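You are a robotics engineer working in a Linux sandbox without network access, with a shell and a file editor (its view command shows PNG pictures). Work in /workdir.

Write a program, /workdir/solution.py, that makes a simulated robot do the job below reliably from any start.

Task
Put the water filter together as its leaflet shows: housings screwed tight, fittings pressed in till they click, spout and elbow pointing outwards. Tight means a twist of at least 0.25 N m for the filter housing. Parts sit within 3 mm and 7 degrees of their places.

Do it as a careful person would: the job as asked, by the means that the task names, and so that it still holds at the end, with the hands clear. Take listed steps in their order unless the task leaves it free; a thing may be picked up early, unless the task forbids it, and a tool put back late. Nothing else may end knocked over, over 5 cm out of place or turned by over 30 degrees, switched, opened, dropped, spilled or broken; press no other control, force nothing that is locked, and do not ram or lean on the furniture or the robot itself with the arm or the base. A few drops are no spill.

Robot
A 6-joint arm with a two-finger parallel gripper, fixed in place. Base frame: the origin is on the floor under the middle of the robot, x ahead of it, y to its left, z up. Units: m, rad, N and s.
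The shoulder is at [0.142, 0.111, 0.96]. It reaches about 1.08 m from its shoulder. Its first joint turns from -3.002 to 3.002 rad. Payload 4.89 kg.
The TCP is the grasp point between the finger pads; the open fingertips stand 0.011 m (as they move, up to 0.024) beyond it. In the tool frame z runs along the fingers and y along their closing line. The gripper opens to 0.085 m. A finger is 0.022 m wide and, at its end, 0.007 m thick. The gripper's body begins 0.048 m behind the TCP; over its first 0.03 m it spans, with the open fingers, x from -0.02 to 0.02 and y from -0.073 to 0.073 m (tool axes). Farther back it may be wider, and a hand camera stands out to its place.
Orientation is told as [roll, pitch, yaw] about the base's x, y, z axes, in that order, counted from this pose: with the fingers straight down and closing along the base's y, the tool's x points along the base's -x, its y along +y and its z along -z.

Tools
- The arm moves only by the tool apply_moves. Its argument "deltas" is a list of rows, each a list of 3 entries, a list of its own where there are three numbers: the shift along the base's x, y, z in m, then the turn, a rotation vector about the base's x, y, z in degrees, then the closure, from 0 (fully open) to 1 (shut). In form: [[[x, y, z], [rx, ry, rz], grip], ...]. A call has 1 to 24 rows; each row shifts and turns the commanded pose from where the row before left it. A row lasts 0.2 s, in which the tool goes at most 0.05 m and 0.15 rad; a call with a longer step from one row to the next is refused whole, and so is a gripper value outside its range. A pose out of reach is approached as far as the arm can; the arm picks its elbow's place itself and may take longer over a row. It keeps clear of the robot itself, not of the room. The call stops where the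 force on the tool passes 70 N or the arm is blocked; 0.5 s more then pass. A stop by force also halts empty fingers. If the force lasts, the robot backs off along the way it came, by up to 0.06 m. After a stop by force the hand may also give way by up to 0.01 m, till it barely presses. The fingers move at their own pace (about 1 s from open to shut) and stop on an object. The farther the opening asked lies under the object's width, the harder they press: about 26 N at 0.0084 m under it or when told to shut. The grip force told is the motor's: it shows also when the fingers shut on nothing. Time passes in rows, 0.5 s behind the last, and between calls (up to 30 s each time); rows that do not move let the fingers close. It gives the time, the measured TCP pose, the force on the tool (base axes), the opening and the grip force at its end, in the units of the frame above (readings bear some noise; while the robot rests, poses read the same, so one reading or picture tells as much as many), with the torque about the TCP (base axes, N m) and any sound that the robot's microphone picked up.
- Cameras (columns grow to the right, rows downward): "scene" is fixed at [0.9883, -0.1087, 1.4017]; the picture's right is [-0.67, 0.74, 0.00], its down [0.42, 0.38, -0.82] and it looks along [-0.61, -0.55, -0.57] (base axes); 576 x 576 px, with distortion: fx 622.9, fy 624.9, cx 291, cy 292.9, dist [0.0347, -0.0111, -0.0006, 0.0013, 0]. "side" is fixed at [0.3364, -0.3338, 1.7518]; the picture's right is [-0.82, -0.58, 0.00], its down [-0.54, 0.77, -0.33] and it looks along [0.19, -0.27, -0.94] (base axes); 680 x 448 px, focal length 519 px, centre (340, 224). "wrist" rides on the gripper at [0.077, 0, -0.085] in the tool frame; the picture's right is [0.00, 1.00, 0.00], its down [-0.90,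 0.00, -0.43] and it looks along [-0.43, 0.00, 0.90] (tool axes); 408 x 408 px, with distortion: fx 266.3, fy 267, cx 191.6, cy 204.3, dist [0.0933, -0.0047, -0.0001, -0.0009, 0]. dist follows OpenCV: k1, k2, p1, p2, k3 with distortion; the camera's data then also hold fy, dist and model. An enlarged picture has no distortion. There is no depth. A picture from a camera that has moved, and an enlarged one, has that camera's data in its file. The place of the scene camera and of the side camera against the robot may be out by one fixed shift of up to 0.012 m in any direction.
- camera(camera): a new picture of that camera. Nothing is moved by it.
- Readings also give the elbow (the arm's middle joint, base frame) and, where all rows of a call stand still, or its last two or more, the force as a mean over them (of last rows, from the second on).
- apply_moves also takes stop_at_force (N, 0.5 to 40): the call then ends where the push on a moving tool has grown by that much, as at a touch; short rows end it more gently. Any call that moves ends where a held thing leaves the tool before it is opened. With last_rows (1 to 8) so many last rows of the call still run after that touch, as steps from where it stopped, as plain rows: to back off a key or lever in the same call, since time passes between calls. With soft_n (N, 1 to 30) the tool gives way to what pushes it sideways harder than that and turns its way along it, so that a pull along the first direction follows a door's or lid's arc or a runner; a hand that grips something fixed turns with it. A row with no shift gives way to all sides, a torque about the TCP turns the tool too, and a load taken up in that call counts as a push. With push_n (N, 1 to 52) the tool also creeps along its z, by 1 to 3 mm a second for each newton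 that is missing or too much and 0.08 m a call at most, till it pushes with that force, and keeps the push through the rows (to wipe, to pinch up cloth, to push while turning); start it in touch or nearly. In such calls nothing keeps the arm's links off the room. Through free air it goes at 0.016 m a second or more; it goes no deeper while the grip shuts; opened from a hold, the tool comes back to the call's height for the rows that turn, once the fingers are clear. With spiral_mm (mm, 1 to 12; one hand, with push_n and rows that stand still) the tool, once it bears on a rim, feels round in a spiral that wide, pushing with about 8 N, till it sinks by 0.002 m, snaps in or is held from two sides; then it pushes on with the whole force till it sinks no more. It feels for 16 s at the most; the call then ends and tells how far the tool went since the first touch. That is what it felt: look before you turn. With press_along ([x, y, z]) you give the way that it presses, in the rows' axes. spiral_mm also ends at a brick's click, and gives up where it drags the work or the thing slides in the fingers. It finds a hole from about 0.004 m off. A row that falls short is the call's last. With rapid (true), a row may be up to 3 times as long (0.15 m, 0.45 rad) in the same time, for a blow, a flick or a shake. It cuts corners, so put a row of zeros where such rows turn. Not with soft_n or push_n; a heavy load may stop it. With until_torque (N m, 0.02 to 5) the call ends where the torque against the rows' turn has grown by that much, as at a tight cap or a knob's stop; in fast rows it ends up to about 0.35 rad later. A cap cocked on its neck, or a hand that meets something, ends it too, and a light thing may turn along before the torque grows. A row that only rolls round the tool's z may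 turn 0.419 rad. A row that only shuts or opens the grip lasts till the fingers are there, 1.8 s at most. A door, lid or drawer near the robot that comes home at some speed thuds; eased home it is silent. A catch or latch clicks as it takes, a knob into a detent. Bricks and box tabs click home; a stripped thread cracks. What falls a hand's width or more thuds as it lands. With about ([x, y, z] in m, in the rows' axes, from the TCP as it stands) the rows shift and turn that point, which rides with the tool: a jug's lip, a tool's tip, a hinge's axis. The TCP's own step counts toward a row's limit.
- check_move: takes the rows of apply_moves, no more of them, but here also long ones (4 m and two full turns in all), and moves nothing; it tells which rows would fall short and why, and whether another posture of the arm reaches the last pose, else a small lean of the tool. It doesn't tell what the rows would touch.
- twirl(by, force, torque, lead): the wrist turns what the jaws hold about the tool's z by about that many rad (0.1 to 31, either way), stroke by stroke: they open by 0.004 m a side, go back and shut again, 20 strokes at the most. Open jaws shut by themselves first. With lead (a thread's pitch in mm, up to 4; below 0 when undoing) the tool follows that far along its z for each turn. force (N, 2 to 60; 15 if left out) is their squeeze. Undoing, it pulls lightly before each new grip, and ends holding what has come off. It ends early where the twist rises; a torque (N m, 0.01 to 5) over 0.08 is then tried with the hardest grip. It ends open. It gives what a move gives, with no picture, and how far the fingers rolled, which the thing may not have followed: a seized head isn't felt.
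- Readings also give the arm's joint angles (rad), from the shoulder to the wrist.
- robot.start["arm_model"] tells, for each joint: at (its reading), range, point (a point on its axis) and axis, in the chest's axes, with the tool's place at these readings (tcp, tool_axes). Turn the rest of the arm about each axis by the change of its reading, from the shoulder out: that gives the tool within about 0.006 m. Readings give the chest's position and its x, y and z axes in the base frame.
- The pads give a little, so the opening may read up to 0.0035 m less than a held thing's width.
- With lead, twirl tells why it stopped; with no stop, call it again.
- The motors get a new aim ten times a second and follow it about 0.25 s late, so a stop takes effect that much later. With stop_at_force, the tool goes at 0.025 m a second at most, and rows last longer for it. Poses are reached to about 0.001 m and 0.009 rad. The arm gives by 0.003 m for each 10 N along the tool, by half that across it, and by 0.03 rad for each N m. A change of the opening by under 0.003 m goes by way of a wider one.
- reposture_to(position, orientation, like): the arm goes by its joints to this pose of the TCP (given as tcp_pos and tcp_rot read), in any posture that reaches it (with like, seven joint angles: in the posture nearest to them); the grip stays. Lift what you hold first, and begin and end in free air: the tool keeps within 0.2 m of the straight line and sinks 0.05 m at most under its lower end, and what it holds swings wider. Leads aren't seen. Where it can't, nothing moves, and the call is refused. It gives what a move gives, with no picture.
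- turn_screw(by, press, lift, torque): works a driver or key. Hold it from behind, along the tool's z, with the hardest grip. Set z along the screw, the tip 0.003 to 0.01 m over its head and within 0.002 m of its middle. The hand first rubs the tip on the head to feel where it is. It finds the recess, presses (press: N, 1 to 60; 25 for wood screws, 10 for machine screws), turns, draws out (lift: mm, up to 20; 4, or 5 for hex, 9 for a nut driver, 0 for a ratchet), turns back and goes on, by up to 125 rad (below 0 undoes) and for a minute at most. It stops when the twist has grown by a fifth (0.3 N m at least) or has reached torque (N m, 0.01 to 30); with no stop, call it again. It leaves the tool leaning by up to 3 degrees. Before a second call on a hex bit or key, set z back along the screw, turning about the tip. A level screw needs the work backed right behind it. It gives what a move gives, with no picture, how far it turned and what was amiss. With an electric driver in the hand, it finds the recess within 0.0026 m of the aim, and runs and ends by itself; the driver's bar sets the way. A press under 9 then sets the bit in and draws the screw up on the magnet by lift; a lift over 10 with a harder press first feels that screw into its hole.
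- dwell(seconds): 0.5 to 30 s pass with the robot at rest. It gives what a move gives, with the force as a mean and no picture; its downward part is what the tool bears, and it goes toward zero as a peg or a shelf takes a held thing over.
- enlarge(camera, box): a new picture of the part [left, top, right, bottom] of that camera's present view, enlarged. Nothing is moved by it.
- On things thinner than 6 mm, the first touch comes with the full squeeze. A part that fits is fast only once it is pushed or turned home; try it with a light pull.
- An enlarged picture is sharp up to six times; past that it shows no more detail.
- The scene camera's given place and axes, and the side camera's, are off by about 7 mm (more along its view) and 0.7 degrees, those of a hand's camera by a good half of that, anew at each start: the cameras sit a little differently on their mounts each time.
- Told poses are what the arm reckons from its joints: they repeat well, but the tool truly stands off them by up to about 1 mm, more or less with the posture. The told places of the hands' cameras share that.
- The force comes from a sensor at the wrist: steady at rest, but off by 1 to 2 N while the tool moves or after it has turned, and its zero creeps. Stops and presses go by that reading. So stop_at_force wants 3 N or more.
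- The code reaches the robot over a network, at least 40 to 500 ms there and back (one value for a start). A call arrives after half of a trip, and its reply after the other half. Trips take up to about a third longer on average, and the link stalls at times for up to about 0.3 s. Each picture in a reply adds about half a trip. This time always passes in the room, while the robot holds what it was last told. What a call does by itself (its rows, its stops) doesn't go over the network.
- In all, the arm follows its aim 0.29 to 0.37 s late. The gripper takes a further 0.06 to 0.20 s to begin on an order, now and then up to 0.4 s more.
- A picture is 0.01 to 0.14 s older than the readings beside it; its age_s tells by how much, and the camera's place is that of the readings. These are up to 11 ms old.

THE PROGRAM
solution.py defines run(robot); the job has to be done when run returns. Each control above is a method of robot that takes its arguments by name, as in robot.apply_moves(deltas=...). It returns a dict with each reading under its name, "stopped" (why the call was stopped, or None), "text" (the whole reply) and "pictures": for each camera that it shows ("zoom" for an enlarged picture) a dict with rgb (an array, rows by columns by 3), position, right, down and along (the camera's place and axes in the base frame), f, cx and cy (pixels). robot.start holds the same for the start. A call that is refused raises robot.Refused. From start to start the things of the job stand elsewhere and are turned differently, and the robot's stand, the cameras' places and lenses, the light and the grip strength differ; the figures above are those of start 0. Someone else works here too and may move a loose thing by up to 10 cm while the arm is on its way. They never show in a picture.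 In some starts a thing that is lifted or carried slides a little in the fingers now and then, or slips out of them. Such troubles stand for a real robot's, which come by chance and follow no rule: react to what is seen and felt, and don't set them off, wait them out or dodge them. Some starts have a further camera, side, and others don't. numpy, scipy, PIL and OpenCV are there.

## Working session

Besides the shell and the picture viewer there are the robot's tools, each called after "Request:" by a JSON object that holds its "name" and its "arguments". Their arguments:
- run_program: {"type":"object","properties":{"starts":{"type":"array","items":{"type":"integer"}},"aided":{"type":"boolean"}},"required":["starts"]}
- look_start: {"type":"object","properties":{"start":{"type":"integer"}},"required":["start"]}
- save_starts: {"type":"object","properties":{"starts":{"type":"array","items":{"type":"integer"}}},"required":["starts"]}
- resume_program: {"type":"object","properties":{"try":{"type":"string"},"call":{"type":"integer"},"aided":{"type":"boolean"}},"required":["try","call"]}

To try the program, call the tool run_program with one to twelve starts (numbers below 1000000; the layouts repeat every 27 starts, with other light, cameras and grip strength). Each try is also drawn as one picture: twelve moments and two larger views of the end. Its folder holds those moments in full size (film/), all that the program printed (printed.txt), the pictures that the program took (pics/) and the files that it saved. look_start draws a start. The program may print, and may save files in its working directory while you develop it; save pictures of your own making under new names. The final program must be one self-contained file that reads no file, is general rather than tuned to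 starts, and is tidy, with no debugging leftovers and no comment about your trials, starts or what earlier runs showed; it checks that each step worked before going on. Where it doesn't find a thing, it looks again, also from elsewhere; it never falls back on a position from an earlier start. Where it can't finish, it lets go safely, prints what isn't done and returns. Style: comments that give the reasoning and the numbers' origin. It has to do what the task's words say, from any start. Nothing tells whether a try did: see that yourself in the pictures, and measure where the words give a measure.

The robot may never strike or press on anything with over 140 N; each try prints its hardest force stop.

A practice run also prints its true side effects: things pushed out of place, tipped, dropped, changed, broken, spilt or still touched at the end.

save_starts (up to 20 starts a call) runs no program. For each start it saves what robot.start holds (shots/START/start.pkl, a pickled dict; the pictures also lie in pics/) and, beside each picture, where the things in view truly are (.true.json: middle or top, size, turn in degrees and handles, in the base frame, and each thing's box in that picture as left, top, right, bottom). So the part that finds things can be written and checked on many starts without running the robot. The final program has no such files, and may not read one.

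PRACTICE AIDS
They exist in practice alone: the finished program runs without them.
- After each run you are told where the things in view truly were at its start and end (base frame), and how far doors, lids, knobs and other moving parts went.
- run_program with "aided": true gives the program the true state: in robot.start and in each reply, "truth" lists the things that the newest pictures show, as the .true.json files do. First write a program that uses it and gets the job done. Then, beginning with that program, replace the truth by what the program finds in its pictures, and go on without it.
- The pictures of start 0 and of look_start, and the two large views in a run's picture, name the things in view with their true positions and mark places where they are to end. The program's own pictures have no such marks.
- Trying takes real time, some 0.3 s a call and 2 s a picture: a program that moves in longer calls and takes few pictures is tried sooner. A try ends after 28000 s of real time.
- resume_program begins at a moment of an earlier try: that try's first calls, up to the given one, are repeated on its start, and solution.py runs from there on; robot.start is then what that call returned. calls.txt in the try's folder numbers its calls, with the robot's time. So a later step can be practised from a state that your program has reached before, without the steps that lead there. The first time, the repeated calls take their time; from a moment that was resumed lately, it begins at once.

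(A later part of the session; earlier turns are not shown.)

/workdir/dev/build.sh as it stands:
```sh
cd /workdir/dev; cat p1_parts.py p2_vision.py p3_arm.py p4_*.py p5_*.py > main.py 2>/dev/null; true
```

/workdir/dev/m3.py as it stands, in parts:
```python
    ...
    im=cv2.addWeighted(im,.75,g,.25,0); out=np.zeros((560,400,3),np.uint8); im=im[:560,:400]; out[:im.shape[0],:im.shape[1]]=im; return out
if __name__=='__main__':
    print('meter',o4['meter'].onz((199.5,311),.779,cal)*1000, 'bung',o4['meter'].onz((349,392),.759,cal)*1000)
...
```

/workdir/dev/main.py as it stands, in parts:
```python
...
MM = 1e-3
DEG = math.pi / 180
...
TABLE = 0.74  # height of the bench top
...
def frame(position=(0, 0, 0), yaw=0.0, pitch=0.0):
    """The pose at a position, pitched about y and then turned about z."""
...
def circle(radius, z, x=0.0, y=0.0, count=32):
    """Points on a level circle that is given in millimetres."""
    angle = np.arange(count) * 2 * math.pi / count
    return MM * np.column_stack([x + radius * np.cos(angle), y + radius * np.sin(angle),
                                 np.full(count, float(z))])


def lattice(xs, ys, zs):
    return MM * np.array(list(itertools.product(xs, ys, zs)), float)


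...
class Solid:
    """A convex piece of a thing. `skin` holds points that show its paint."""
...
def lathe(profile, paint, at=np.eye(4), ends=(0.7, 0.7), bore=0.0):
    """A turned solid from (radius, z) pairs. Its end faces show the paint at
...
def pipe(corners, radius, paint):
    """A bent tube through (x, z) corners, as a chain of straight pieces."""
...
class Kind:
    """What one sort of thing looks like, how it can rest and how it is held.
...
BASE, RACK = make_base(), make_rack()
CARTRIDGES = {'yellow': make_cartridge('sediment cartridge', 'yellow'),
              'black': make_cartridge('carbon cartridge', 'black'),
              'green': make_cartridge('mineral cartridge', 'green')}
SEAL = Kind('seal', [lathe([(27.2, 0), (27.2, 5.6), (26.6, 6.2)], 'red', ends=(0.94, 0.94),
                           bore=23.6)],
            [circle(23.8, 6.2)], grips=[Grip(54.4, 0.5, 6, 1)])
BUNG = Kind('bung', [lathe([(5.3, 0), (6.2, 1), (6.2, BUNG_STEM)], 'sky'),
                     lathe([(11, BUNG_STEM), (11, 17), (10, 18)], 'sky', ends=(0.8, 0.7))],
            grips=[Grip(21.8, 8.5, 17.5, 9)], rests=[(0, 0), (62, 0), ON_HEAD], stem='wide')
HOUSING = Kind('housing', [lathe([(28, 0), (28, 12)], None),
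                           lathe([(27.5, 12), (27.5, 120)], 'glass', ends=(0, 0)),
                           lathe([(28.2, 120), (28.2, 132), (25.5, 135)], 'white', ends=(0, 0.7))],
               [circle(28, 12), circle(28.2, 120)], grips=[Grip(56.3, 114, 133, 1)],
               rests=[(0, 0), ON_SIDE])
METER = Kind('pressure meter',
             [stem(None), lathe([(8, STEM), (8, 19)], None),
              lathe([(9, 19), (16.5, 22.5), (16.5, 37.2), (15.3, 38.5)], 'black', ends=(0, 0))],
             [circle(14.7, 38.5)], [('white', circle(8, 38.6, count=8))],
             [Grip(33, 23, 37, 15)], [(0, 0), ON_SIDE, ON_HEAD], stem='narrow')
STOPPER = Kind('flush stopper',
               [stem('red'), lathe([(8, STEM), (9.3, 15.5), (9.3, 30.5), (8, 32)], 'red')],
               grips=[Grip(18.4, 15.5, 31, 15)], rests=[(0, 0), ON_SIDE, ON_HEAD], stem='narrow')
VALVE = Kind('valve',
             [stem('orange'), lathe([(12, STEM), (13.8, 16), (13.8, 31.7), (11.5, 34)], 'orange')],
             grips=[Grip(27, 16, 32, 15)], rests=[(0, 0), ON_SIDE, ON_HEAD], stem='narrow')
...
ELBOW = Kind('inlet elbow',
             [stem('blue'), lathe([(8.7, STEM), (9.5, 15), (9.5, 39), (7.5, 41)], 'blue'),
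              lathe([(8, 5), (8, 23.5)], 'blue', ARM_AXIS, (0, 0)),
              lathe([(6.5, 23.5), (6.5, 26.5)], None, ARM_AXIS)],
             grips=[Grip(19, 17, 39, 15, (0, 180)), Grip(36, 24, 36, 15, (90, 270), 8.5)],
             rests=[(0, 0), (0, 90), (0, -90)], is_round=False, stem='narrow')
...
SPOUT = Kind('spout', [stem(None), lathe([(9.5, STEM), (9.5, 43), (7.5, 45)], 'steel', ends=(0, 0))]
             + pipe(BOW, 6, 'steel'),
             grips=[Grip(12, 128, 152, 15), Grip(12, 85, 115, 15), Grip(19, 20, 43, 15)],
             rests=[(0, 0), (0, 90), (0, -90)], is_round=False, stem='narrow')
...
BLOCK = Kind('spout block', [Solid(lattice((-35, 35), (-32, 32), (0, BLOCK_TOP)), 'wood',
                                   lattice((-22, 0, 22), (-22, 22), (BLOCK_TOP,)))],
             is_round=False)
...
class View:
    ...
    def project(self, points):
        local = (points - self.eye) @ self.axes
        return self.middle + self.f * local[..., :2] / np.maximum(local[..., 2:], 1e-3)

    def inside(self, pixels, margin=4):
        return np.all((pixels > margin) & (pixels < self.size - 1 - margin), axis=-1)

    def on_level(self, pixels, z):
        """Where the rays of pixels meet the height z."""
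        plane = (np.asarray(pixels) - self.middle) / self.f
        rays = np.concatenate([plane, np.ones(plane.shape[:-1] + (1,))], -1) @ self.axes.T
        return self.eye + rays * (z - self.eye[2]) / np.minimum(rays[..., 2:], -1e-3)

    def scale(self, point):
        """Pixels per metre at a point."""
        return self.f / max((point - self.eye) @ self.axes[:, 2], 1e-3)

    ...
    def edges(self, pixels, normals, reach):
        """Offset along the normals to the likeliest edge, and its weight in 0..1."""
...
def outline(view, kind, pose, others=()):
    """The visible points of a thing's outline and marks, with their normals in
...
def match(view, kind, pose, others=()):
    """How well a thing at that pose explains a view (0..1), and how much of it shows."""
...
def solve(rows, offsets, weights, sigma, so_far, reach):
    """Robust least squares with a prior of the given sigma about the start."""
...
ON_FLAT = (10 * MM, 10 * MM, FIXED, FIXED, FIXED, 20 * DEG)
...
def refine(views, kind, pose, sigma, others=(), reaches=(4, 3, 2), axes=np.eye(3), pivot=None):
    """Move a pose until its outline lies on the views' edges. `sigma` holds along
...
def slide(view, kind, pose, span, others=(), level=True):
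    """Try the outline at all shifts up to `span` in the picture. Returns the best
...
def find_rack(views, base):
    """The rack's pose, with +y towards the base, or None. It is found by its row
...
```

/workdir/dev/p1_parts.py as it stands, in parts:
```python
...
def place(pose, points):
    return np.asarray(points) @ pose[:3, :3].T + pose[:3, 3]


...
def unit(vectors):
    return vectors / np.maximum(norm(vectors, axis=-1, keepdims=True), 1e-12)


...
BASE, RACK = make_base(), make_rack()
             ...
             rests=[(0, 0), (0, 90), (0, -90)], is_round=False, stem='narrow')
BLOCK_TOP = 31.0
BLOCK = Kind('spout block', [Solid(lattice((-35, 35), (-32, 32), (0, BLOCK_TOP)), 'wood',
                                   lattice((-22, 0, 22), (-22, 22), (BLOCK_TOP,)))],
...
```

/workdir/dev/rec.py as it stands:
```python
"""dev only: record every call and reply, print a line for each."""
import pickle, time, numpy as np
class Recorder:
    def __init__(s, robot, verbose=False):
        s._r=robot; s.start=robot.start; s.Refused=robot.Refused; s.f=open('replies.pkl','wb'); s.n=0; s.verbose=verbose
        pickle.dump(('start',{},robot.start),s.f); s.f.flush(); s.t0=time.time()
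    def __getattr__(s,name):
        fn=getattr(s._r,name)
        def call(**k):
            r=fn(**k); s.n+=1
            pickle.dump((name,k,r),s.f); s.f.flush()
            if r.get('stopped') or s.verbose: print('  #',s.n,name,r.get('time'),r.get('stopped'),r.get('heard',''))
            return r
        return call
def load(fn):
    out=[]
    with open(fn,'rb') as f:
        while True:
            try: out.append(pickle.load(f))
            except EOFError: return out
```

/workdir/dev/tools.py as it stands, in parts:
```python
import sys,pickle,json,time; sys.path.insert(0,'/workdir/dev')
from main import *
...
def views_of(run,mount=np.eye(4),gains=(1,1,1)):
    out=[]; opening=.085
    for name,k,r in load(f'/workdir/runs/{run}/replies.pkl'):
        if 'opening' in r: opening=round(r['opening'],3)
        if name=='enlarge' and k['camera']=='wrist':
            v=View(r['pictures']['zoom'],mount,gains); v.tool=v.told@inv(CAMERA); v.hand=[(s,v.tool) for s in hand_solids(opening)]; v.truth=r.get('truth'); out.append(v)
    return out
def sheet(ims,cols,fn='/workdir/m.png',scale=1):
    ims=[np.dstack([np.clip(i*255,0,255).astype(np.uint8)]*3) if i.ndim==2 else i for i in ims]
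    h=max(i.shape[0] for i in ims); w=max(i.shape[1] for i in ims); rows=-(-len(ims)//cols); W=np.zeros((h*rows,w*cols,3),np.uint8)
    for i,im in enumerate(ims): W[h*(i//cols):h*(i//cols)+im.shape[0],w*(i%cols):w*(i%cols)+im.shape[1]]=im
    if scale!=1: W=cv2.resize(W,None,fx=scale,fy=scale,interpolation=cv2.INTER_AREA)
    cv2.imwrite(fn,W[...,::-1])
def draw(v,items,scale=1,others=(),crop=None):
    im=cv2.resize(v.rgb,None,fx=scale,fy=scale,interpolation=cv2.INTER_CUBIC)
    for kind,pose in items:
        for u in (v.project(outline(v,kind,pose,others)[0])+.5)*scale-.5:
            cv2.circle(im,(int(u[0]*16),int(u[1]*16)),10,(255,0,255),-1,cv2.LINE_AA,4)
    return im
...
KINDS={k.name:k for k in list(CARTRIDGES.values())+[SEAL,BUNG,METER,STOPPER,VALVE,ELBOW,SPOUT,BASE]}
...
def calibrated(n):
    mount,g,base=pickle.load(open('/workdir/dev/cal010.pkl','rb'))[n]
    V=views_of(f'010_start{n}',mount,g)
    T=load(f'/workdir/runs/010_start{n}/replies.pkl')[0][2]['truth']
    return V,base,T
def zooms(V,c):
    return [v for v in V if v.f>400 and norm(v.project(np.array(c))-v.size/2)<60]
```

View /workdir/m.png

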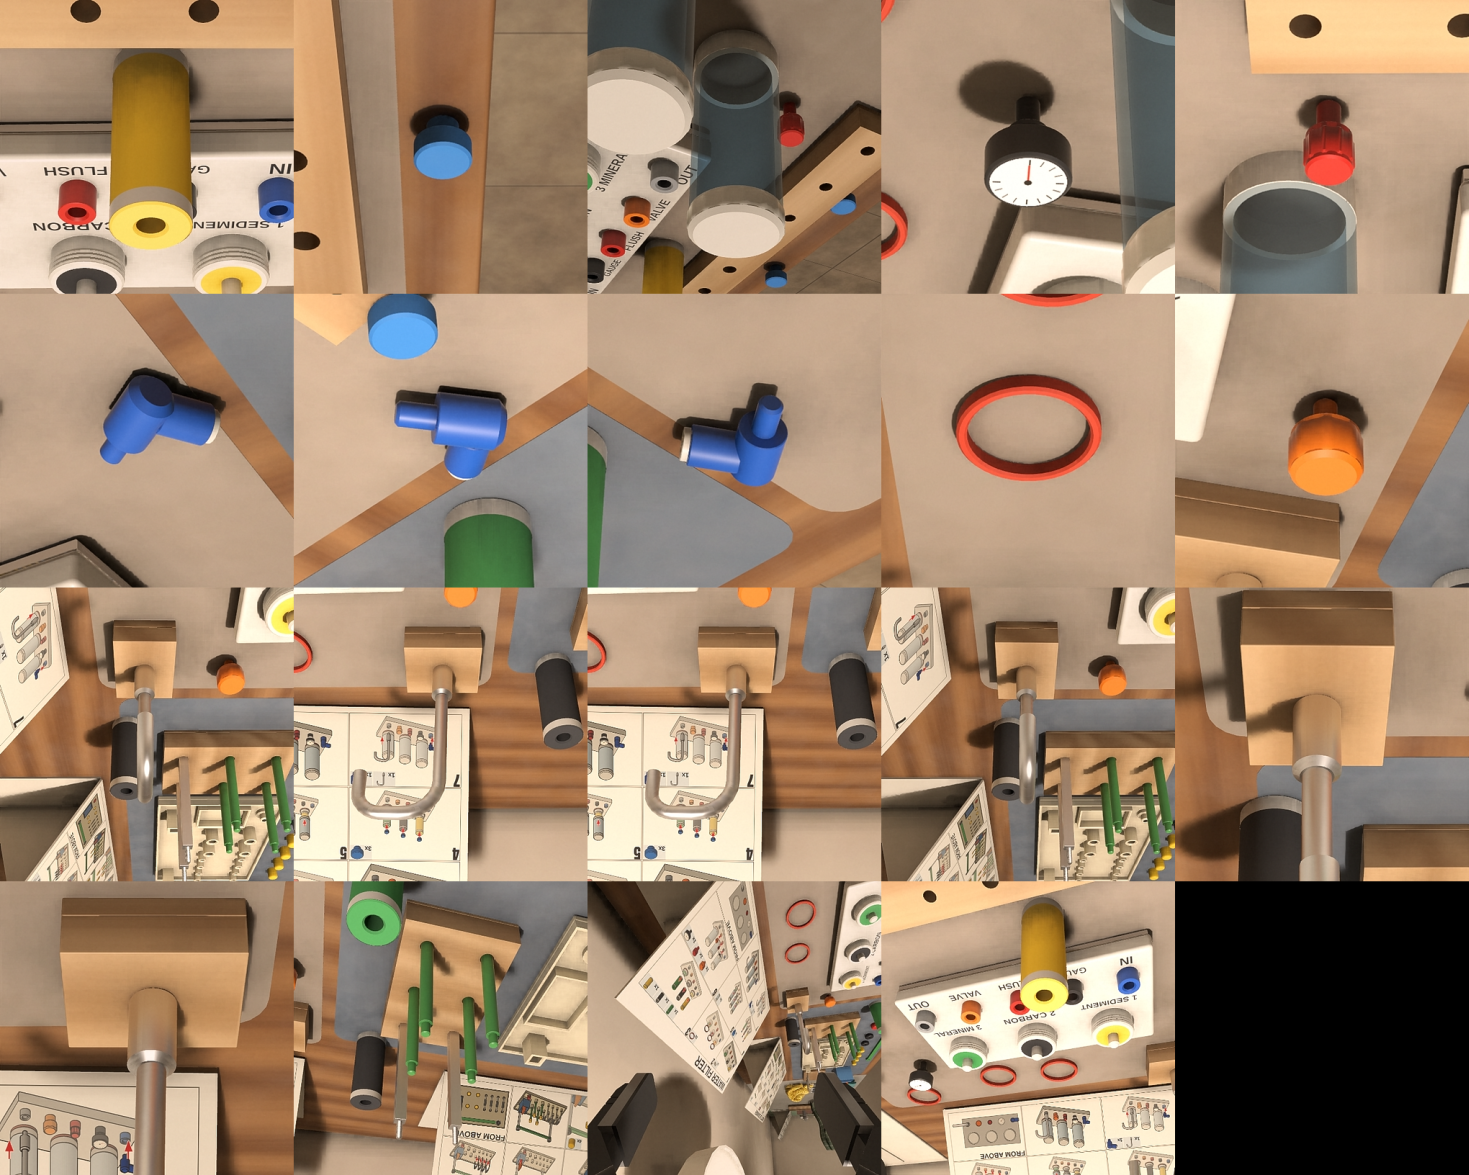

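```bash
cd /workdir && cat > dev/fitshape.py <<'EOF'
import sys; sys.path.insert(0,'/workdir/dev')
from tools import *
cal=pickle.load(open('/workdir/dev/cal010.pkl','rb'))
def st(p,paint=None): return lathe([(p['sr']-p.get('sc',.9),0),(p['sr'],p.get('sc',.9)),(p['sr'],p['sl'])],paint,ends=(0,0))
def bow(p):
    R=p['R']; H=p['H']; W=p['W']
    a=[(R-R*math.cos(t),H-R+R*math.sin(t)) for t in np.linspace(0,math.pi/2,5)]
    b=[(W-x,z) for x,z in a[::-1]]
    return [(0,p['ct'])]+a+(b if W-2*R>.5 else b[1:])+[(W,p['end'])]
M={
'cart':(dict(r=19,c=1,h=97,b0=9.5,b1=87),lambda p:Kind('c',[lathe([(p['r']-p['c'],0),(p['r'],p['c']),(p['r'],p['h']-p['c']),(p['r']-p['c'],p['h'])],'yellow')],[circle(p['r'],p['b0']),circle(p['r'],p['b1']),circle(p['hole'],p['h'])]),dict(hole=7)),
'bung':(dict(sr=6.5,sl=10,r=11,h=19,c=1),lambda p:Kind('b',[st(p),lathe([(p['r']-p['c'],p['sl']),(p['r'],p['sl']+p['c']),(p['r'],p['h']-p['c']),(p['r']-p['c'],p['h'])],'sky')]),{}),
'housing':(dict(r0=28,z0=12,r1=27.5,z1=122,r2=28.2,z2=134,r3=25.5,h=137),lambda p:Kind('h',[lathe([(p['r0'],0),(p['r0'],p['z0'])],None),lathe([(p['r1'],p['z0']),(p['r1'],p['z1'])],'glass'),lathe([(p['r2'],p['z1']),(p['r2'],p['z2']),(p['r3'],p['h'])],'white')],[circle(p['r0'],p['z0']),circle(p['r2'],p['z1']),circle(p['r3'],p['h'])]),{}),
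'meter':(dict(sr=4.6,sl=14,r0=8,z0=19,r1=12,z1=22.5,r=16.5,z2=37.5,r3=15.3,h=39,d=14.7),lambda p:Kind('m',[st(p),lathe([(p['r0'],p['sl']),(p['r0'],p['z0'])],None),lathe([(p['r1'],p['z0']),(p['r'],p['z1']),(p['r'],p['z2']),(p['r3'],p['h'])],'black')],[circle(p['d'],p['h'])]),{}),
'stopper':(dict(sr=4.6,sl=14,r0=8,z0=15.5,r=9.3,z1=30.5,r1=8,h=32),lambda p:Kind('s',[st(p),lathe([(p['r0'],p['sl']),(p['r'],p['z0']),(p['r'],p['z1']),(p['r1'],p['h'])],'red')]),{}),
'valve':(dict(sr=4.6,sl=14,r0=12,z0=16,r=13.8,z1=31.7,r1=11.5,h=34),lambda p:Kind('v',[st(p),lathe([(p['r0'],p['sl']),(p['r'],p['z0']),(p['r'],p['z1']),(p['r1'],p['h'])],'orange')]),{}),
'seal':(dict(r=27.2,c=.6,h=6.5,i=23.6),lambda p:Kind('s',[lathe([(p['r']-p['c'],0),(p['r'],p['c']),(p['r'],p['h']-p['c']),(p['r']-p['c'],p['h'])],'red',bore=p['i'])],[circle(p['i'],p['h'])]),{}),
'elbow':(dict(sr=4.6,sl=14,r=9.2,z1=38.5,r1=7,h=41,az=30,ar=8,al=24.5,cr=6.8,cl=27.5),lambda p:Kind('e',[st(p),lathe([(p['r']-.4,p['sl']),(p['r'],p['sl']+.4),(p['r'],p['z1']),(p['r1'],p['h'])],'blue'),lathe([(p['ar'],5),(p['ar'],p['al'])],'blue',frame((0,0,p['az']*MM),pitch=90*DEG)),lathe([(p['cr'],p['al']),(p['cr'],p['cl'])],None,frame((0,0,p['az']*MM),pitch=90*DEG))]),{}),
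'spout':(dict(cr=9.5,cz=43,ct=45,r=6,R=29,H=177.5,W=72,end=136),lambda p:Kind('sp',[lathe([(p['cr'],14),(p['cr'],p['cz']),(p['cr']-2,p['ct'])],'steel')]+pipe(bow(p),p['r'],'steel')),{}),
'block':(dict(x=35,y=35,h=31),lambda p:Kind('bl',[Solid(lattice((-p['x'],p['x']),(-p['y'],p['y']),(0,p['h'])),'wood',lattice((20,),(20,),(p['h'],)))],[lattice((-p['x'],),(-p['y'],p['y']),(p['h'],)).tolist()+lattice((p['x'],),(p['y'],-p['y']),(p['h'],)).tolist()]),{}),
}
OLD={'cart':CARTRIDGES['yellow'],'bung':BUNG,'housing':HOUSING,'meter':METER,'stopper':STOPPER,'valve':VALVE,'seal':SEAL,'elbow':ELBOW,'spout':SPOUT,'block':BLOCK}
def edge(v,k,pose,tol=.25):
    pts,nr,_=outline(v,k,pose)
    if len(pts)<10: return 0
    o,w=v.edges(v.project(pts),nr,3); return np.mean(w/(1+(o/(.5+tol*MM*v.scale(pts.mean(0))))**2))
def instances(name):
    out=[]; k=OLD[name]
    for n in (6,8):
        V=views_of(f'011_start{n}',cal[n][0],cal[n][1]); N=pickle.load(open(f'/workdir/runs/011_start{n}/names.pkl','rb'))
        Z=[(v,c) for v,(nm,c) in zip(V[-len(N):],N) if nm==name or (name=='spout' and nm=='block')]
        if name=='spout': Z=Z[:2]+Z[4:6]
        if Z: out.append(([v for v,_ in Z],Z[0][1],n==8 and name=='stopper'))
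    if name not in('spout','block','valve'):
        for n in (0,1,9,15,11):
            V,base,T=calibrated(n)
            t=[t for t in T if KINDS[t['name']] is k and (t['tilt']<5 or name=='elbow') and t['foot_top_z'][0]<.742]
            if t and zooms(V,t[0]['centre']): out.append((zooms(V,t[0]['centre']),np.array(t[0]['centre']),False))
    res=[]
    for Z,c,lying in out:
        rest=k.rests[2 if name=='elbow' else 1 if lying else 0]; best=(0,None)
        for yaw in (range(0,360,10) if name in('elbow','spout','block') or lying else [0]):
            p=frame((*c[:2],TABLE),yaw*DEG)@rest if name!='spout' else frame((*c[:2],TABLE+.017),yaw*DEG)
            p=refine(Z,k,slide(Z[0],k,p,4*MM)[1],ON_FLAT if name!='spout' else (.01,.01,.001,.04,.04,.3),reaches=(10,6,4,3)); s=np.mean([edge(v,k,p,.6) for v in Z])
            if s>best[0]: best=(s,p)
        res+=[[v,best[1]] for v in Z if outline(v,k,best[1])[2]>.7 or name=='spout']
    return res
if __name__=='__main__':
  for name in sys.argv[1:]:
    p,make,more=M[name]; p={**p,**more}; I=instances(name)
    sig=(.003,.003,.0002,.004,.004,.1) if name not in('elbow','spout') else (.003,.003,.0003,.03,.03,.1)
    def score(p,keep=False):
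        k=make(p); s=[]
        for it in I:
            pose=refine([it[0]],k,it[1],sig,reaches=(4,3) if keep else (3,),pivot=np.zeros(3)); s.append(edge(it[0],k,pose))
            if keep: it[1]=pose
        return np.mean(s)
    best=s0=score(p,True)
    for stepsize in (1,.5,.5,.25,.25):
        for key in p:
            for d in (stepsize,-stepsize):
                moved=False
                for _ in range(5):
                    q={**p,key:p[key]+d}
                    try: s=score(q)
                    except Exception: break
                    if s>best+.001: best,p,moved=s,q,True
                    else: break
                if moved: break
        best=score(p,True)
    print(name,len(I),'%.2f->%.2f'%(s0,best),{k:round(v,2) for k,v in p.items()},flush=True)
    k=make(p); pickle.dump([draw(v,[(k,pose)]) for v,pose in I[:4]],open(f'/tmp/fit_{name}.pkl','wb'))
EOF
export OMP_NUM_THREADS=1 OPENBLAS_NUM_THREADS=1; python3 dev/fitshape.py cart bung housing meter block & python3 dev/fitshape.py stopper valve seal elbow spout > /tmp/b; wait; cat /tmp/b
python3 - <<'EOF'
import sys; sys.path.insert(0,'/workdir/dev')
from tools import *
L=lambda n:pickle.load(open(f'/tmp/fit_{n}.pkl','rb'))
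c=lambda im,h:cv2.resize(im[204-h:204+h,204-h:204+h],(408,408),interpolation=cv2.INTER_CUBIC)
sheet([c(L('bung')[0],90),L('housing')[0],c(L('meter')[0],120),c(L('stopper')[0],100),c(L('valve')[0],100),c(L('seal')[0],130),c(L('elbow')[0],120),c(L('elbow')[2],120),L('spout')[1],L('spout')[2],L('block')[1],L('cart')[0]],4,scale=.85)
EOF
```

```text
cart 12 0.65->0.81 {'r': 19, 'c': 0, 'h': 97.75, 'b0': 9.0, 'b1': 89.0, 'hole': 6.5}
bung 13 0.82->0.91 {'sr': 6.0, 'sl': 9, 'r': 11, 'h': 19, 'c': 1}
housing 8 0.54->0.75 {'r0': 27.0, 'z0': 12.5, 'r1': 28.0, 'z1': 121.25, 'r2': 28.7, 'z2': 133.75, 'r3': 25.5, 'h': 137}
meter 10 0.76->0.92 {'sr': 4.6, 'sl': 15.25, 'r0': 8, 'z0': 20.5, 'r1': 12, 'z1': 24.75, 'r': 16.5, 'z2': 38.0, 'r3': 14.3, 'h': 39, 'd': 14.7}
block 6 0.23->0.43 {'x': 36.25, 'y': 32, 'h': 31}
stopper 8 0.77->0.80 {'sr': 4.6, 'sl': 14.0, 'r0': 8, 'z0': 16.5, 'r': 9.3, 'z1': 30.5, 'r1': 8, 'h': 32}
valve 4 0.59->0.70 {'sr': 5.1, 'sl': 13, 'r0': 11.75, 'z0': 15.5, 'r': 13.8, 'z1': 31.7, 'r1': 11.75, 'h': 34}
seal 12 0.66->0.87 {'r': 27.2, 'c': -0.4, 'h': 5.0, 'i': 23.35}
elbow 12 0.61->0.78 {'sr': 4.6, 'sl': 14.25, 'r': 9.45, 'z1': 37.5, 'r1': 6.25, 'h': 40.5, 'az': 30.5, 'ar': 8, 'al': 26.0, 'cr': 4.8, 'cl': 27.75}
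spout 8 0.58->0.68 {'cr': 10.0, 'cz': 45.75, 'ct': 44, 'r': 6, 'R': 28.25, 'H': 177.5, 'W': 71, 'end': 136}
```

View /workdir/m.png

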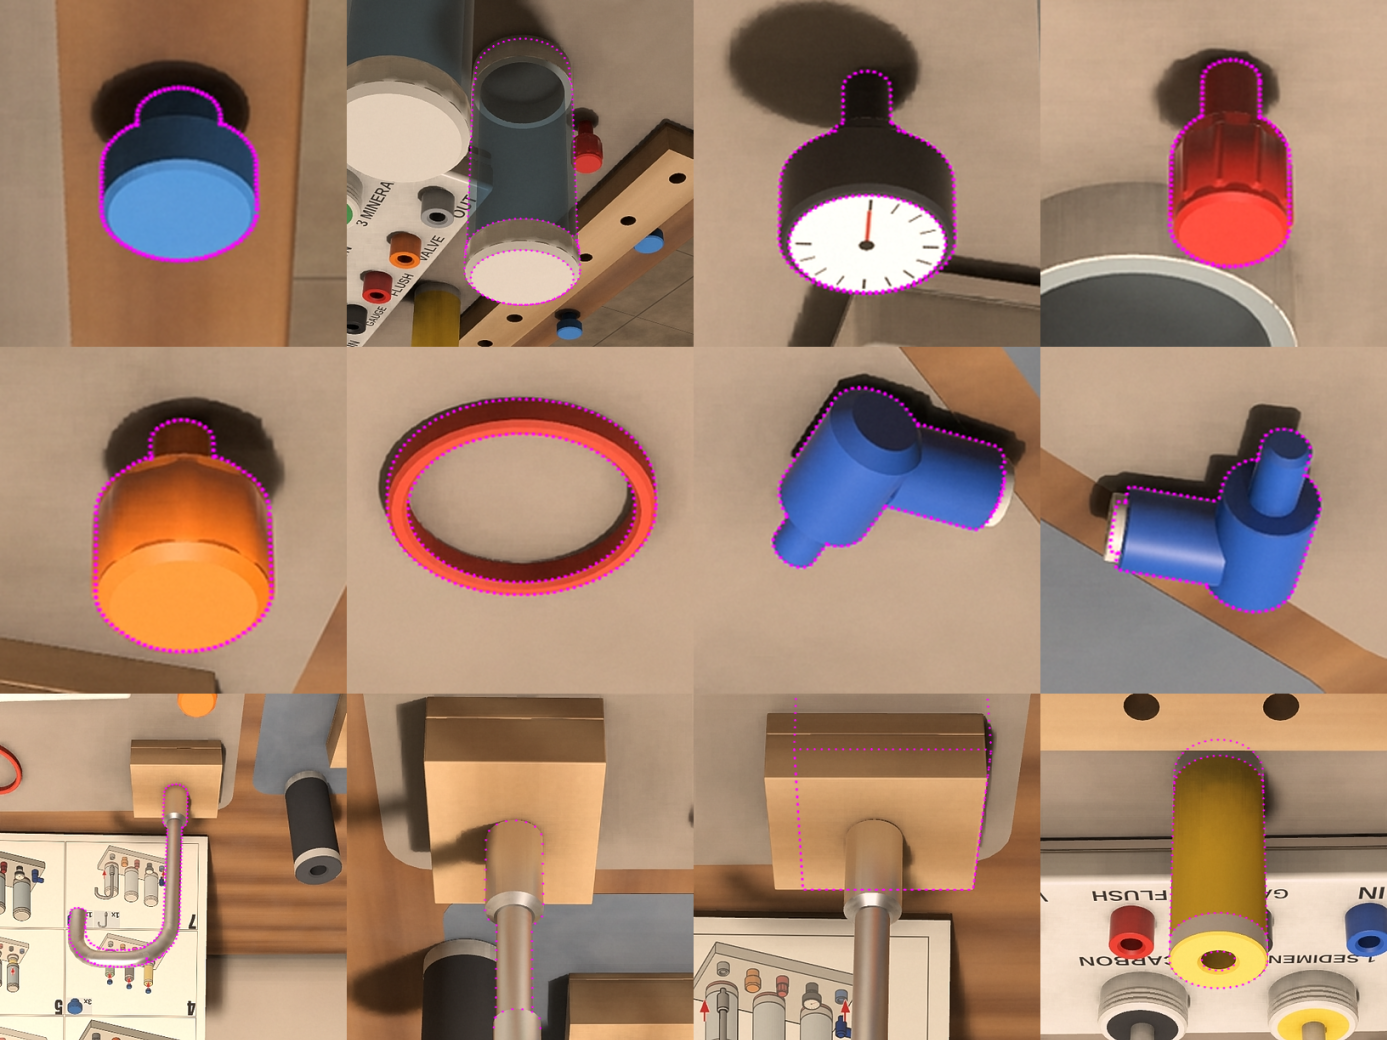

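```bash
cd /workdir && python3 - <<'EOF'
import sys; sys.path.insert(0,'/workdir/dev')
from tools import *
cal=pickle.load(open('/workdir/dev/cal010.pkl','rb'))
V=views_of('011_start6',cal[6][0],cal[6][1]); Z=V[8:]
v=Z[21]
for h in (28,30,32):
    P=v.on_level(np.array([(85,99),(345,99),(328,229),(96,229)]),TABLE+h*MM); B=v.on_level(np.array([(88,23.5),(342,23.5)]),TABLE)
    print(h,np.round(norm(P-np.roll(P,1,0),axis=1)*1e3,1),np.round((P[:2]-B)[:,:2]*1e3,1).tolist())
V8=views_of('011_start8',cal[8][0],cal[8][1]); N=pickle.load(open('/workdir/runs/011_start8/names.pkl','rb')); Z8=V8[-len(N):]
print([(i,n[0]) for i,n in enumerate(N) if n[0] in('pegs','leaflet','spout')])
def grid(v):
    im=v.rgb.copy()
    for k in range(0,408,50): im[k,::4]=255; im[::4,k]=255
    return im
i=[n[0] for n in N].index('pegs')
sheet([grid(x) for x in (Z[23],Z[24],Z[26],Z8[i],Z8[i+1],Z8[i+2])],3)
EOF
```

```text
28 [59.7 74.6 59.7 74.9] [[-0.0, -1.4], [-0.3, -1.4]]
30 [59.3 74.1 59.3 74.4] [[0.2, 0.8], [-0.6, 0.8]]
32 [58.9 73.6 58.9 73.9] [[0.5, 2.9], [-0.8, 2.9]]
[(10, 'spout'), (11, 'spout'), (12, 'spout'), (13, 'spout'), (17, 'pegs'), (18, 'pegs'), (19, 'leaflet'), (20, 'leaflet')]
```

View /workdir/m.png

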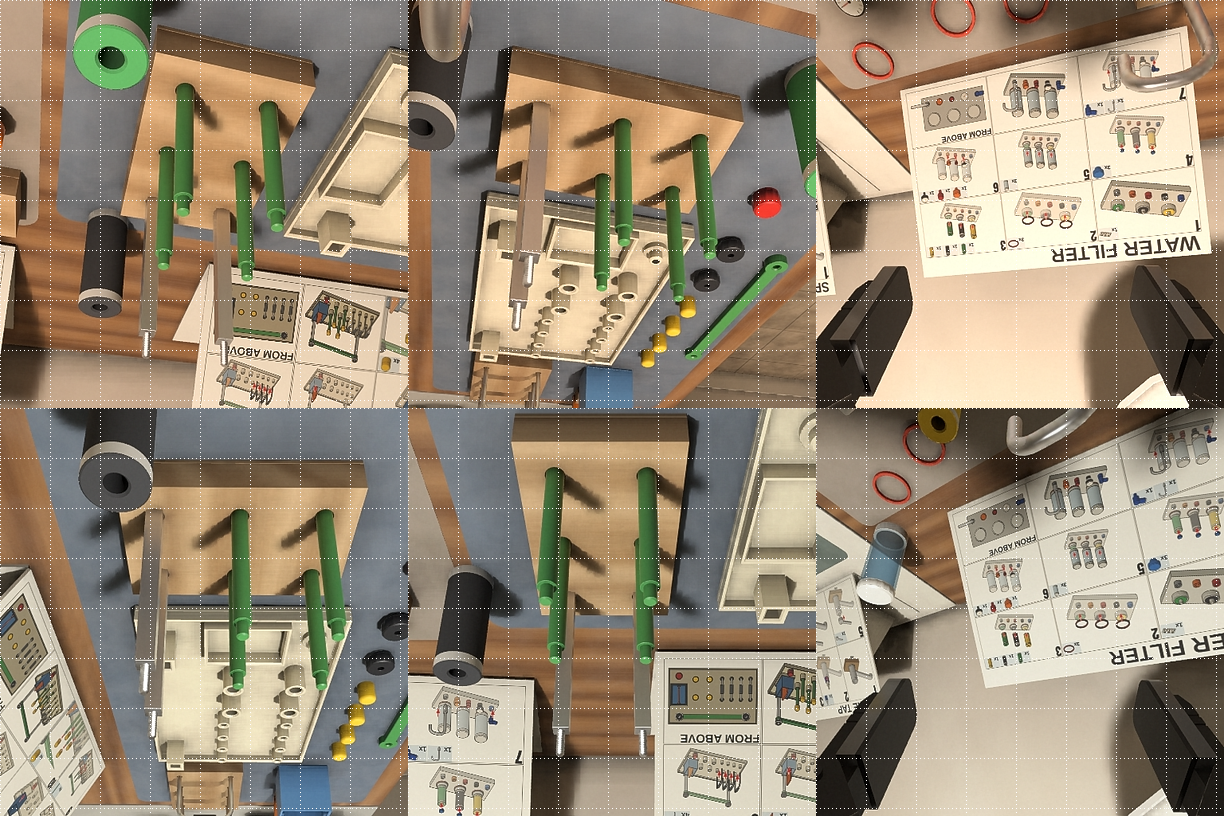

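```bash
cd /workdir && python3 - <<'EOF'
import sys; sys.path.insert(0,'/workdir/dev')
from tools import *
cal=pickle.load(open('/workdir/dev/cal010.pkl','rb'))
def tri(obs):
    A=np.zeros((3,3)); b=np.zeros(3)
    for v,u in obs:
        d=unit(v.axes@np.append((np.array(u)-v.middle)/v.f,1)); M=np.eye(3)-np.outer(d,d); A+=M; b+=M@v.eye
    return np.linalg.solve(A,b)
V=views_of('011_start6',cal[6][0],cal[6][1]); Z=V[8:]
rack=refine(V[:8],RACK,find_rack(V[:2],cal[6][2]),ON_FLAT); I=inv(rack)
for a,b in (((184,214),(302,256)),((277,229),(270,299)),((163,263),(217,244)),((247,279),(194,289)),((146,356),(120,286)),((226,364),(108,328))):
    print(np.round(place(I,tri([(Z[23],a),(Z[24],b)]))*1e3))
v=Z[26]
for f,t in (((84,90),(108,277)),((372,27),(395,249))):
    F=place(I,v.on_level(np.array(f),TABLE)); print('foot',np.round(F*1e3),[np.round(place(I,v.on_level(np.array(t),TABLE+h))*1e3).tolist() for h in (.2,.23,.26)])
V8=views_of('011_start8',cal[8][0],cal[8][1]); N=pickle.load(open('/workdir/runs/011_start8/names.pkl','rb')); Z8=V8[-len(N):]
rack8=refine(V8[:8],RACK,find_rack(V8[:2],cal[8][2]),ON_FLAT); I8=inv(rack8)
for a,b in (((338,229),(140,195)),((242,229),(150,254)),((146,282),(151,346))):
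    print('8',np.round(place(I8,tri([(Z8[17],a),(Z8[18],b)]))*1e3))
print(np.round(place(I8,Z8[19].on_level(np.array((137,100)),TABLE))*1e3))
EOF
sed -i "s/'spout':(dict(cr=9.5,cz=43,ct=45,r=6,R=29,H=177.5,W=72,end=136)/'spout':(dict(cr=10,cz=44,ct=46,r=6,R=30,H=182,W=72,end=140)/; s/'block':(dict(x=35,y=35,h=31)/'block':(dict(x=37,y=30,h=30)/; s/cr=6.8,cl=27.5/cr=7.3,cl=28.5/; s/al=24.5/al=26/" dev/fitshape.py
sed -i "s/lattice((-35, 35), (-32, 32), (0, BLOCK_TOP))/lattice((-37, 37), (-30, 30), (0, BLOCK_TOP))/; s/^BLOCK_TOP = 31.0/BLOCK_TOP = 30.0/" dev/p1_parts.py; sh dev/build.sh
export OMP_NUM_THREADS=1; python3 dev/fitshape.py block elbow & python3 dev/fitshape.py spout; wait
python3 - <<'EOF'
import sys; sys.path.insert(0,'/workdir/dev')
from tools import *
L=lambda n:pickle.load(open(f'/tmp/fit_{n}.pkl','rb'))
c=lambda im,x,y,h:cv2.resize(im[y-h:y+h,x-h:x+h],(408,408),interpolation=cv2.INTER_CUBIC)
sheet([c(L('spout')[1],150,260,90),L('spout')[3],c(L('elbow')[2],204,204,110)],3)
EOF
```

```text
[-361.  145.  133.]
[-420.  145.  134.]
[-360.  203.  132.]
[-420.  204.  134.]
[-360.  264.  174.]
[-421.  264.  173.]
foot [182. 386.   0.] [[303.0, 712.0, 200.0], [248.0, 629.0, 230.0], [194.0, 547.0, 260.0]]
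foot [-245.  404.    0.] [[-293.0, 711.0, 200.0], [-264.0, 629.0, 230.0], [-236.0, 546.0, 260.0]]
8 [-351.  128.  133.]
8 [-354.  189.  133.]
8 [-353.  247.  173.]
[101. 402.   0.]
block 6 0.73->0.86 {'x': 37.5, 'y': 30, 'h': 29.5}
spout 8 0.64->0.68 {'cr': 10, 'cz': 46.25, 'ct': 46.75, 'r': 6, 'R': 31, 'H': 180.5, 'W': 72, 'end': 138.75}
elbow 12 0.64->0.79 {'sr': 4.6, 'sl': 14.25, 'r': 9.45, 'z1': 37.25, 'r1': 6.25, 'h': 40.5, 'az': 30.25, 'ar': 8, 'al': 25.75, 'cr': 6.55, 'cl': 29.0}
```

View /workdir/m.png

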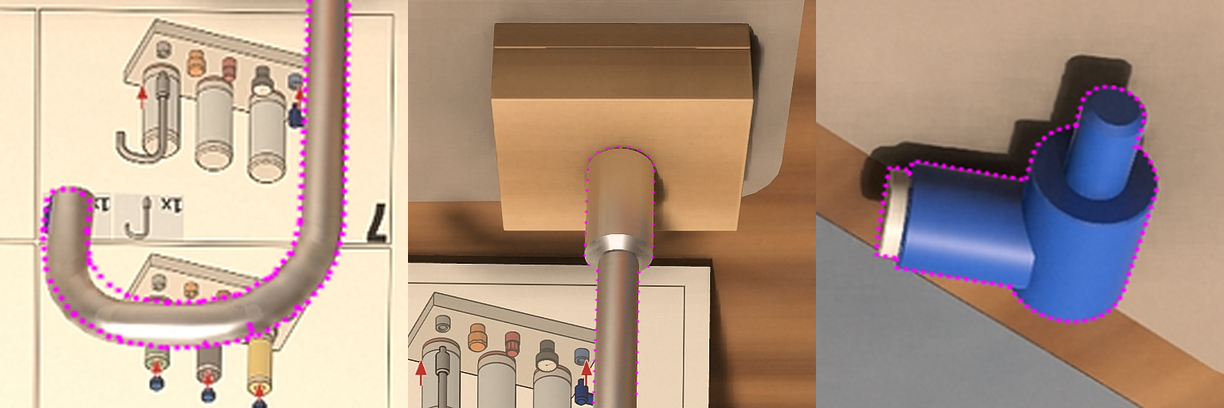

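```bash
cd /workdir && python3 - <<'EOF'
s=open('dev/fitshape.py').read()
i=s.index("'spout':(dict"); j=s.index("'block':(dict")
s=s[:i]+"""'spout':(dict(cr=10,cz=45,ct=47,r=6,z0=157,x1=8,z1=172,x2=22,z2=180.5,x3=50,z3=180.5,x4=64,z4=173,x5=71,z5=160,x6=71,z6=139),lambda p:Kind('sp',[lathe([(p['cr'],14),(p['cr'],p['cz']),(p['cr']-2,p['ct'])],'steel')]+pipe([(0,p['ct']),(0,p['z0'])]+[(p[f'x{i}'],p[f'z{i}']) for i in range(1,7)],p['r'],'steel')),{}),
"""+s[j:]
s=s.replace("if name=='spout': Z=Z[:2]+Z[4:6]","if name=='spout': Z=Z[:6]").replace("frame((*c[:2],TABLE+.017)","frame((*c[:2],TABLE+.016)")
open('dev/fitshape.py','w').write(s)
EOF
export OMP_NUM_THREADS=1; python3 dev/fitshape.py spout
python3 - <<'EOF'
import sys; sys.path.insert(0,'/workdir/dev')
from tools import *
# rack and peg board dimensions
cal=pickle.load(open('/workdir/dev/cal010.pkl','rb'))
V=views_of('011_start6',cal[6][0],cal[6][1]); Z=V[8:]
rack=refine(V[:8],RACK,find_rack(V[:2],cal[6][2]),ON_FLAT); I=inv(rack)
for h in (20,22,24):
    print(h,np.round(place(I,Z[23].on_level(np.array([(153,56),(311,88),(124,215)]),TABLE+h*MM))*1e3)[:,:2].tolist(),np.round(place(I,Z[24].on_level(np.array([(104,72),(333,120),(88,180)]),TABLE+h*MM))*1e3)[:,:2].tolist())
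print(np.round(place(I,Z[23].on_level(np.array([(158,26),(314,60)]),TABLE))*1e3)[:,:2].tolist())
for v in Z[-2:]+V[:2]:
    p=refine([v],RACK,rack,(.005,.005,.005,1e-6,1e-6,.1)); print(np.round(place(I,p[:3,3])*1e3,1),match(v,RACK,p))
L=lambda n:pickle.load(open(f'/tmp/fit_{n}.pkl','rb'))
c=lambda im,x,y,h:cv2.resize(im[y-h:y+h,x-h:x+h],(408,408),interpolation=cv2.INTER_CUBIC)
sheet([c(L('spout')[1],150,260,90),draw(Z[-1],[(RACK,rack)]),draw(Z[27],[(BASE,cal[6][2])])],3)
EOF
```

```text
spout 12 0.64->0.67 {'cr': 10, 'cz': 45.5, 'ct': 47.0, 'r': 6, 'z0': 156.5, 'x1': 9.75, 'z1': 172, 'x2': 23, 'z2': 180.5, 'x3': 51, 'z3': 180.5, 'x4': 65, 'z4': 174, 'x5': 71.5, 'z5': 160.5, 'x6': 70.5, 'z6': 139}
20 [[-335.0, 130.0], [-446.0, 128.0], [-339.0, 301.0]] [[-341.0, 287.0], [-341.0, 118.0], [-454.0, 289.0]]
22 [[-335.0, 129.0], [-445.0, 127.0], [-339.0, 298.0]] [[-339.0, 287.0], [-339.0, 119.0], [-451.0, 289.0]]
24 [[-335.0, 127.0], [-445.0, 125.0], [-339.0, 295.0]] [[-338.0, 287.0], [-337.0, 120.0], [-449.0, 289.0]]
[[-337.0, 122.0], [-447.0, 121.0]]
[ 6.9 10.3  9.9] (np.float64(0.5418305757324002), np.float64(0.4336917562724014))
[-1.4  0.9 -1. ] (np.float64(0.8929655254194672), np.float64(0.46153846153846156))
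[-0.8 -0.2 -2.1] (np.float64(0.6598114915229772), np.float64(1.0))
[-0.3 -0.9 -3.1] (np.float64(0.5563282551114592), np.float64(0.9482758620689655))
```

View /workdir/m.png

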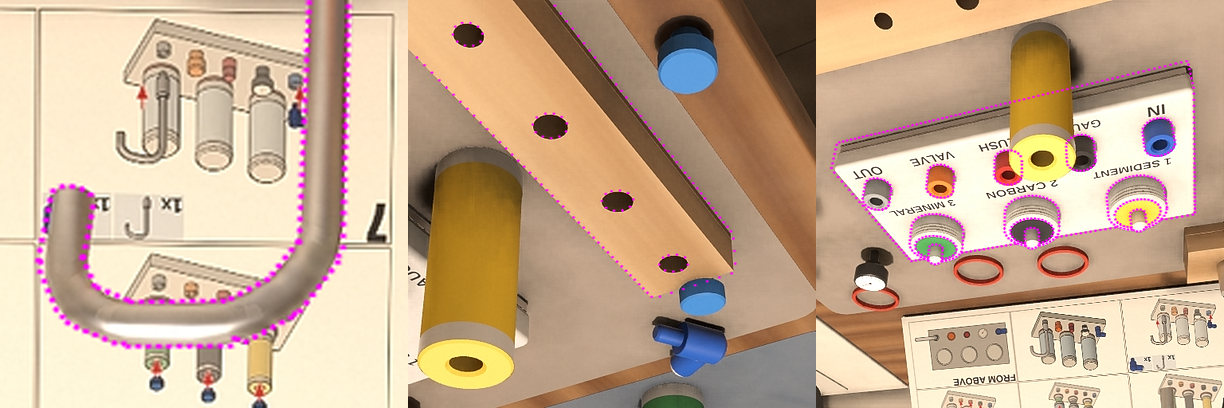

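```bash
cd /workdir && python3 - <<'EOF'
import sys; sys.path.insert(0,'/workdir/dev')
from tools import *
ims=[]
for n,c in ((6,(.627,-.438,.761)),(2,(.604,-.462,.763))):
    V,base,T=calibrated(n); W=[v for v in V if v.f<300]
    rack=refine(W,RACK,find_rack(W[:2],base),ON_FLAT); print(n,np.round(place(inv(rack),c)*1e3))
    ims+=[draw(v,[(RACK,rack)]) for v in zooms(V,c)]
cal=pickle.load(open('/workdir/dev/cal010.pkl','rb'))
Z=views_of('011_start6',cal[6][0],cal[6][1])[8:]
c=np.array((.627,-.438,.761))
for v in Z:
    u=v.project(c)
    if v.inside(u,30) and v.scale(c)>1200:
        x,y=np.clip(u,60,348).astype(int); ims.append(cv2.resize(v.rgb[y-60:y+60,x-60:x+60],(408,408),interpolation=cv2.INTER_CUBIC))
sheet(ims[:8],4,scale=.7)
EOF
```

```text
6 [-182.   -1.   21.]
2 [-160.  -27.   23.]
```

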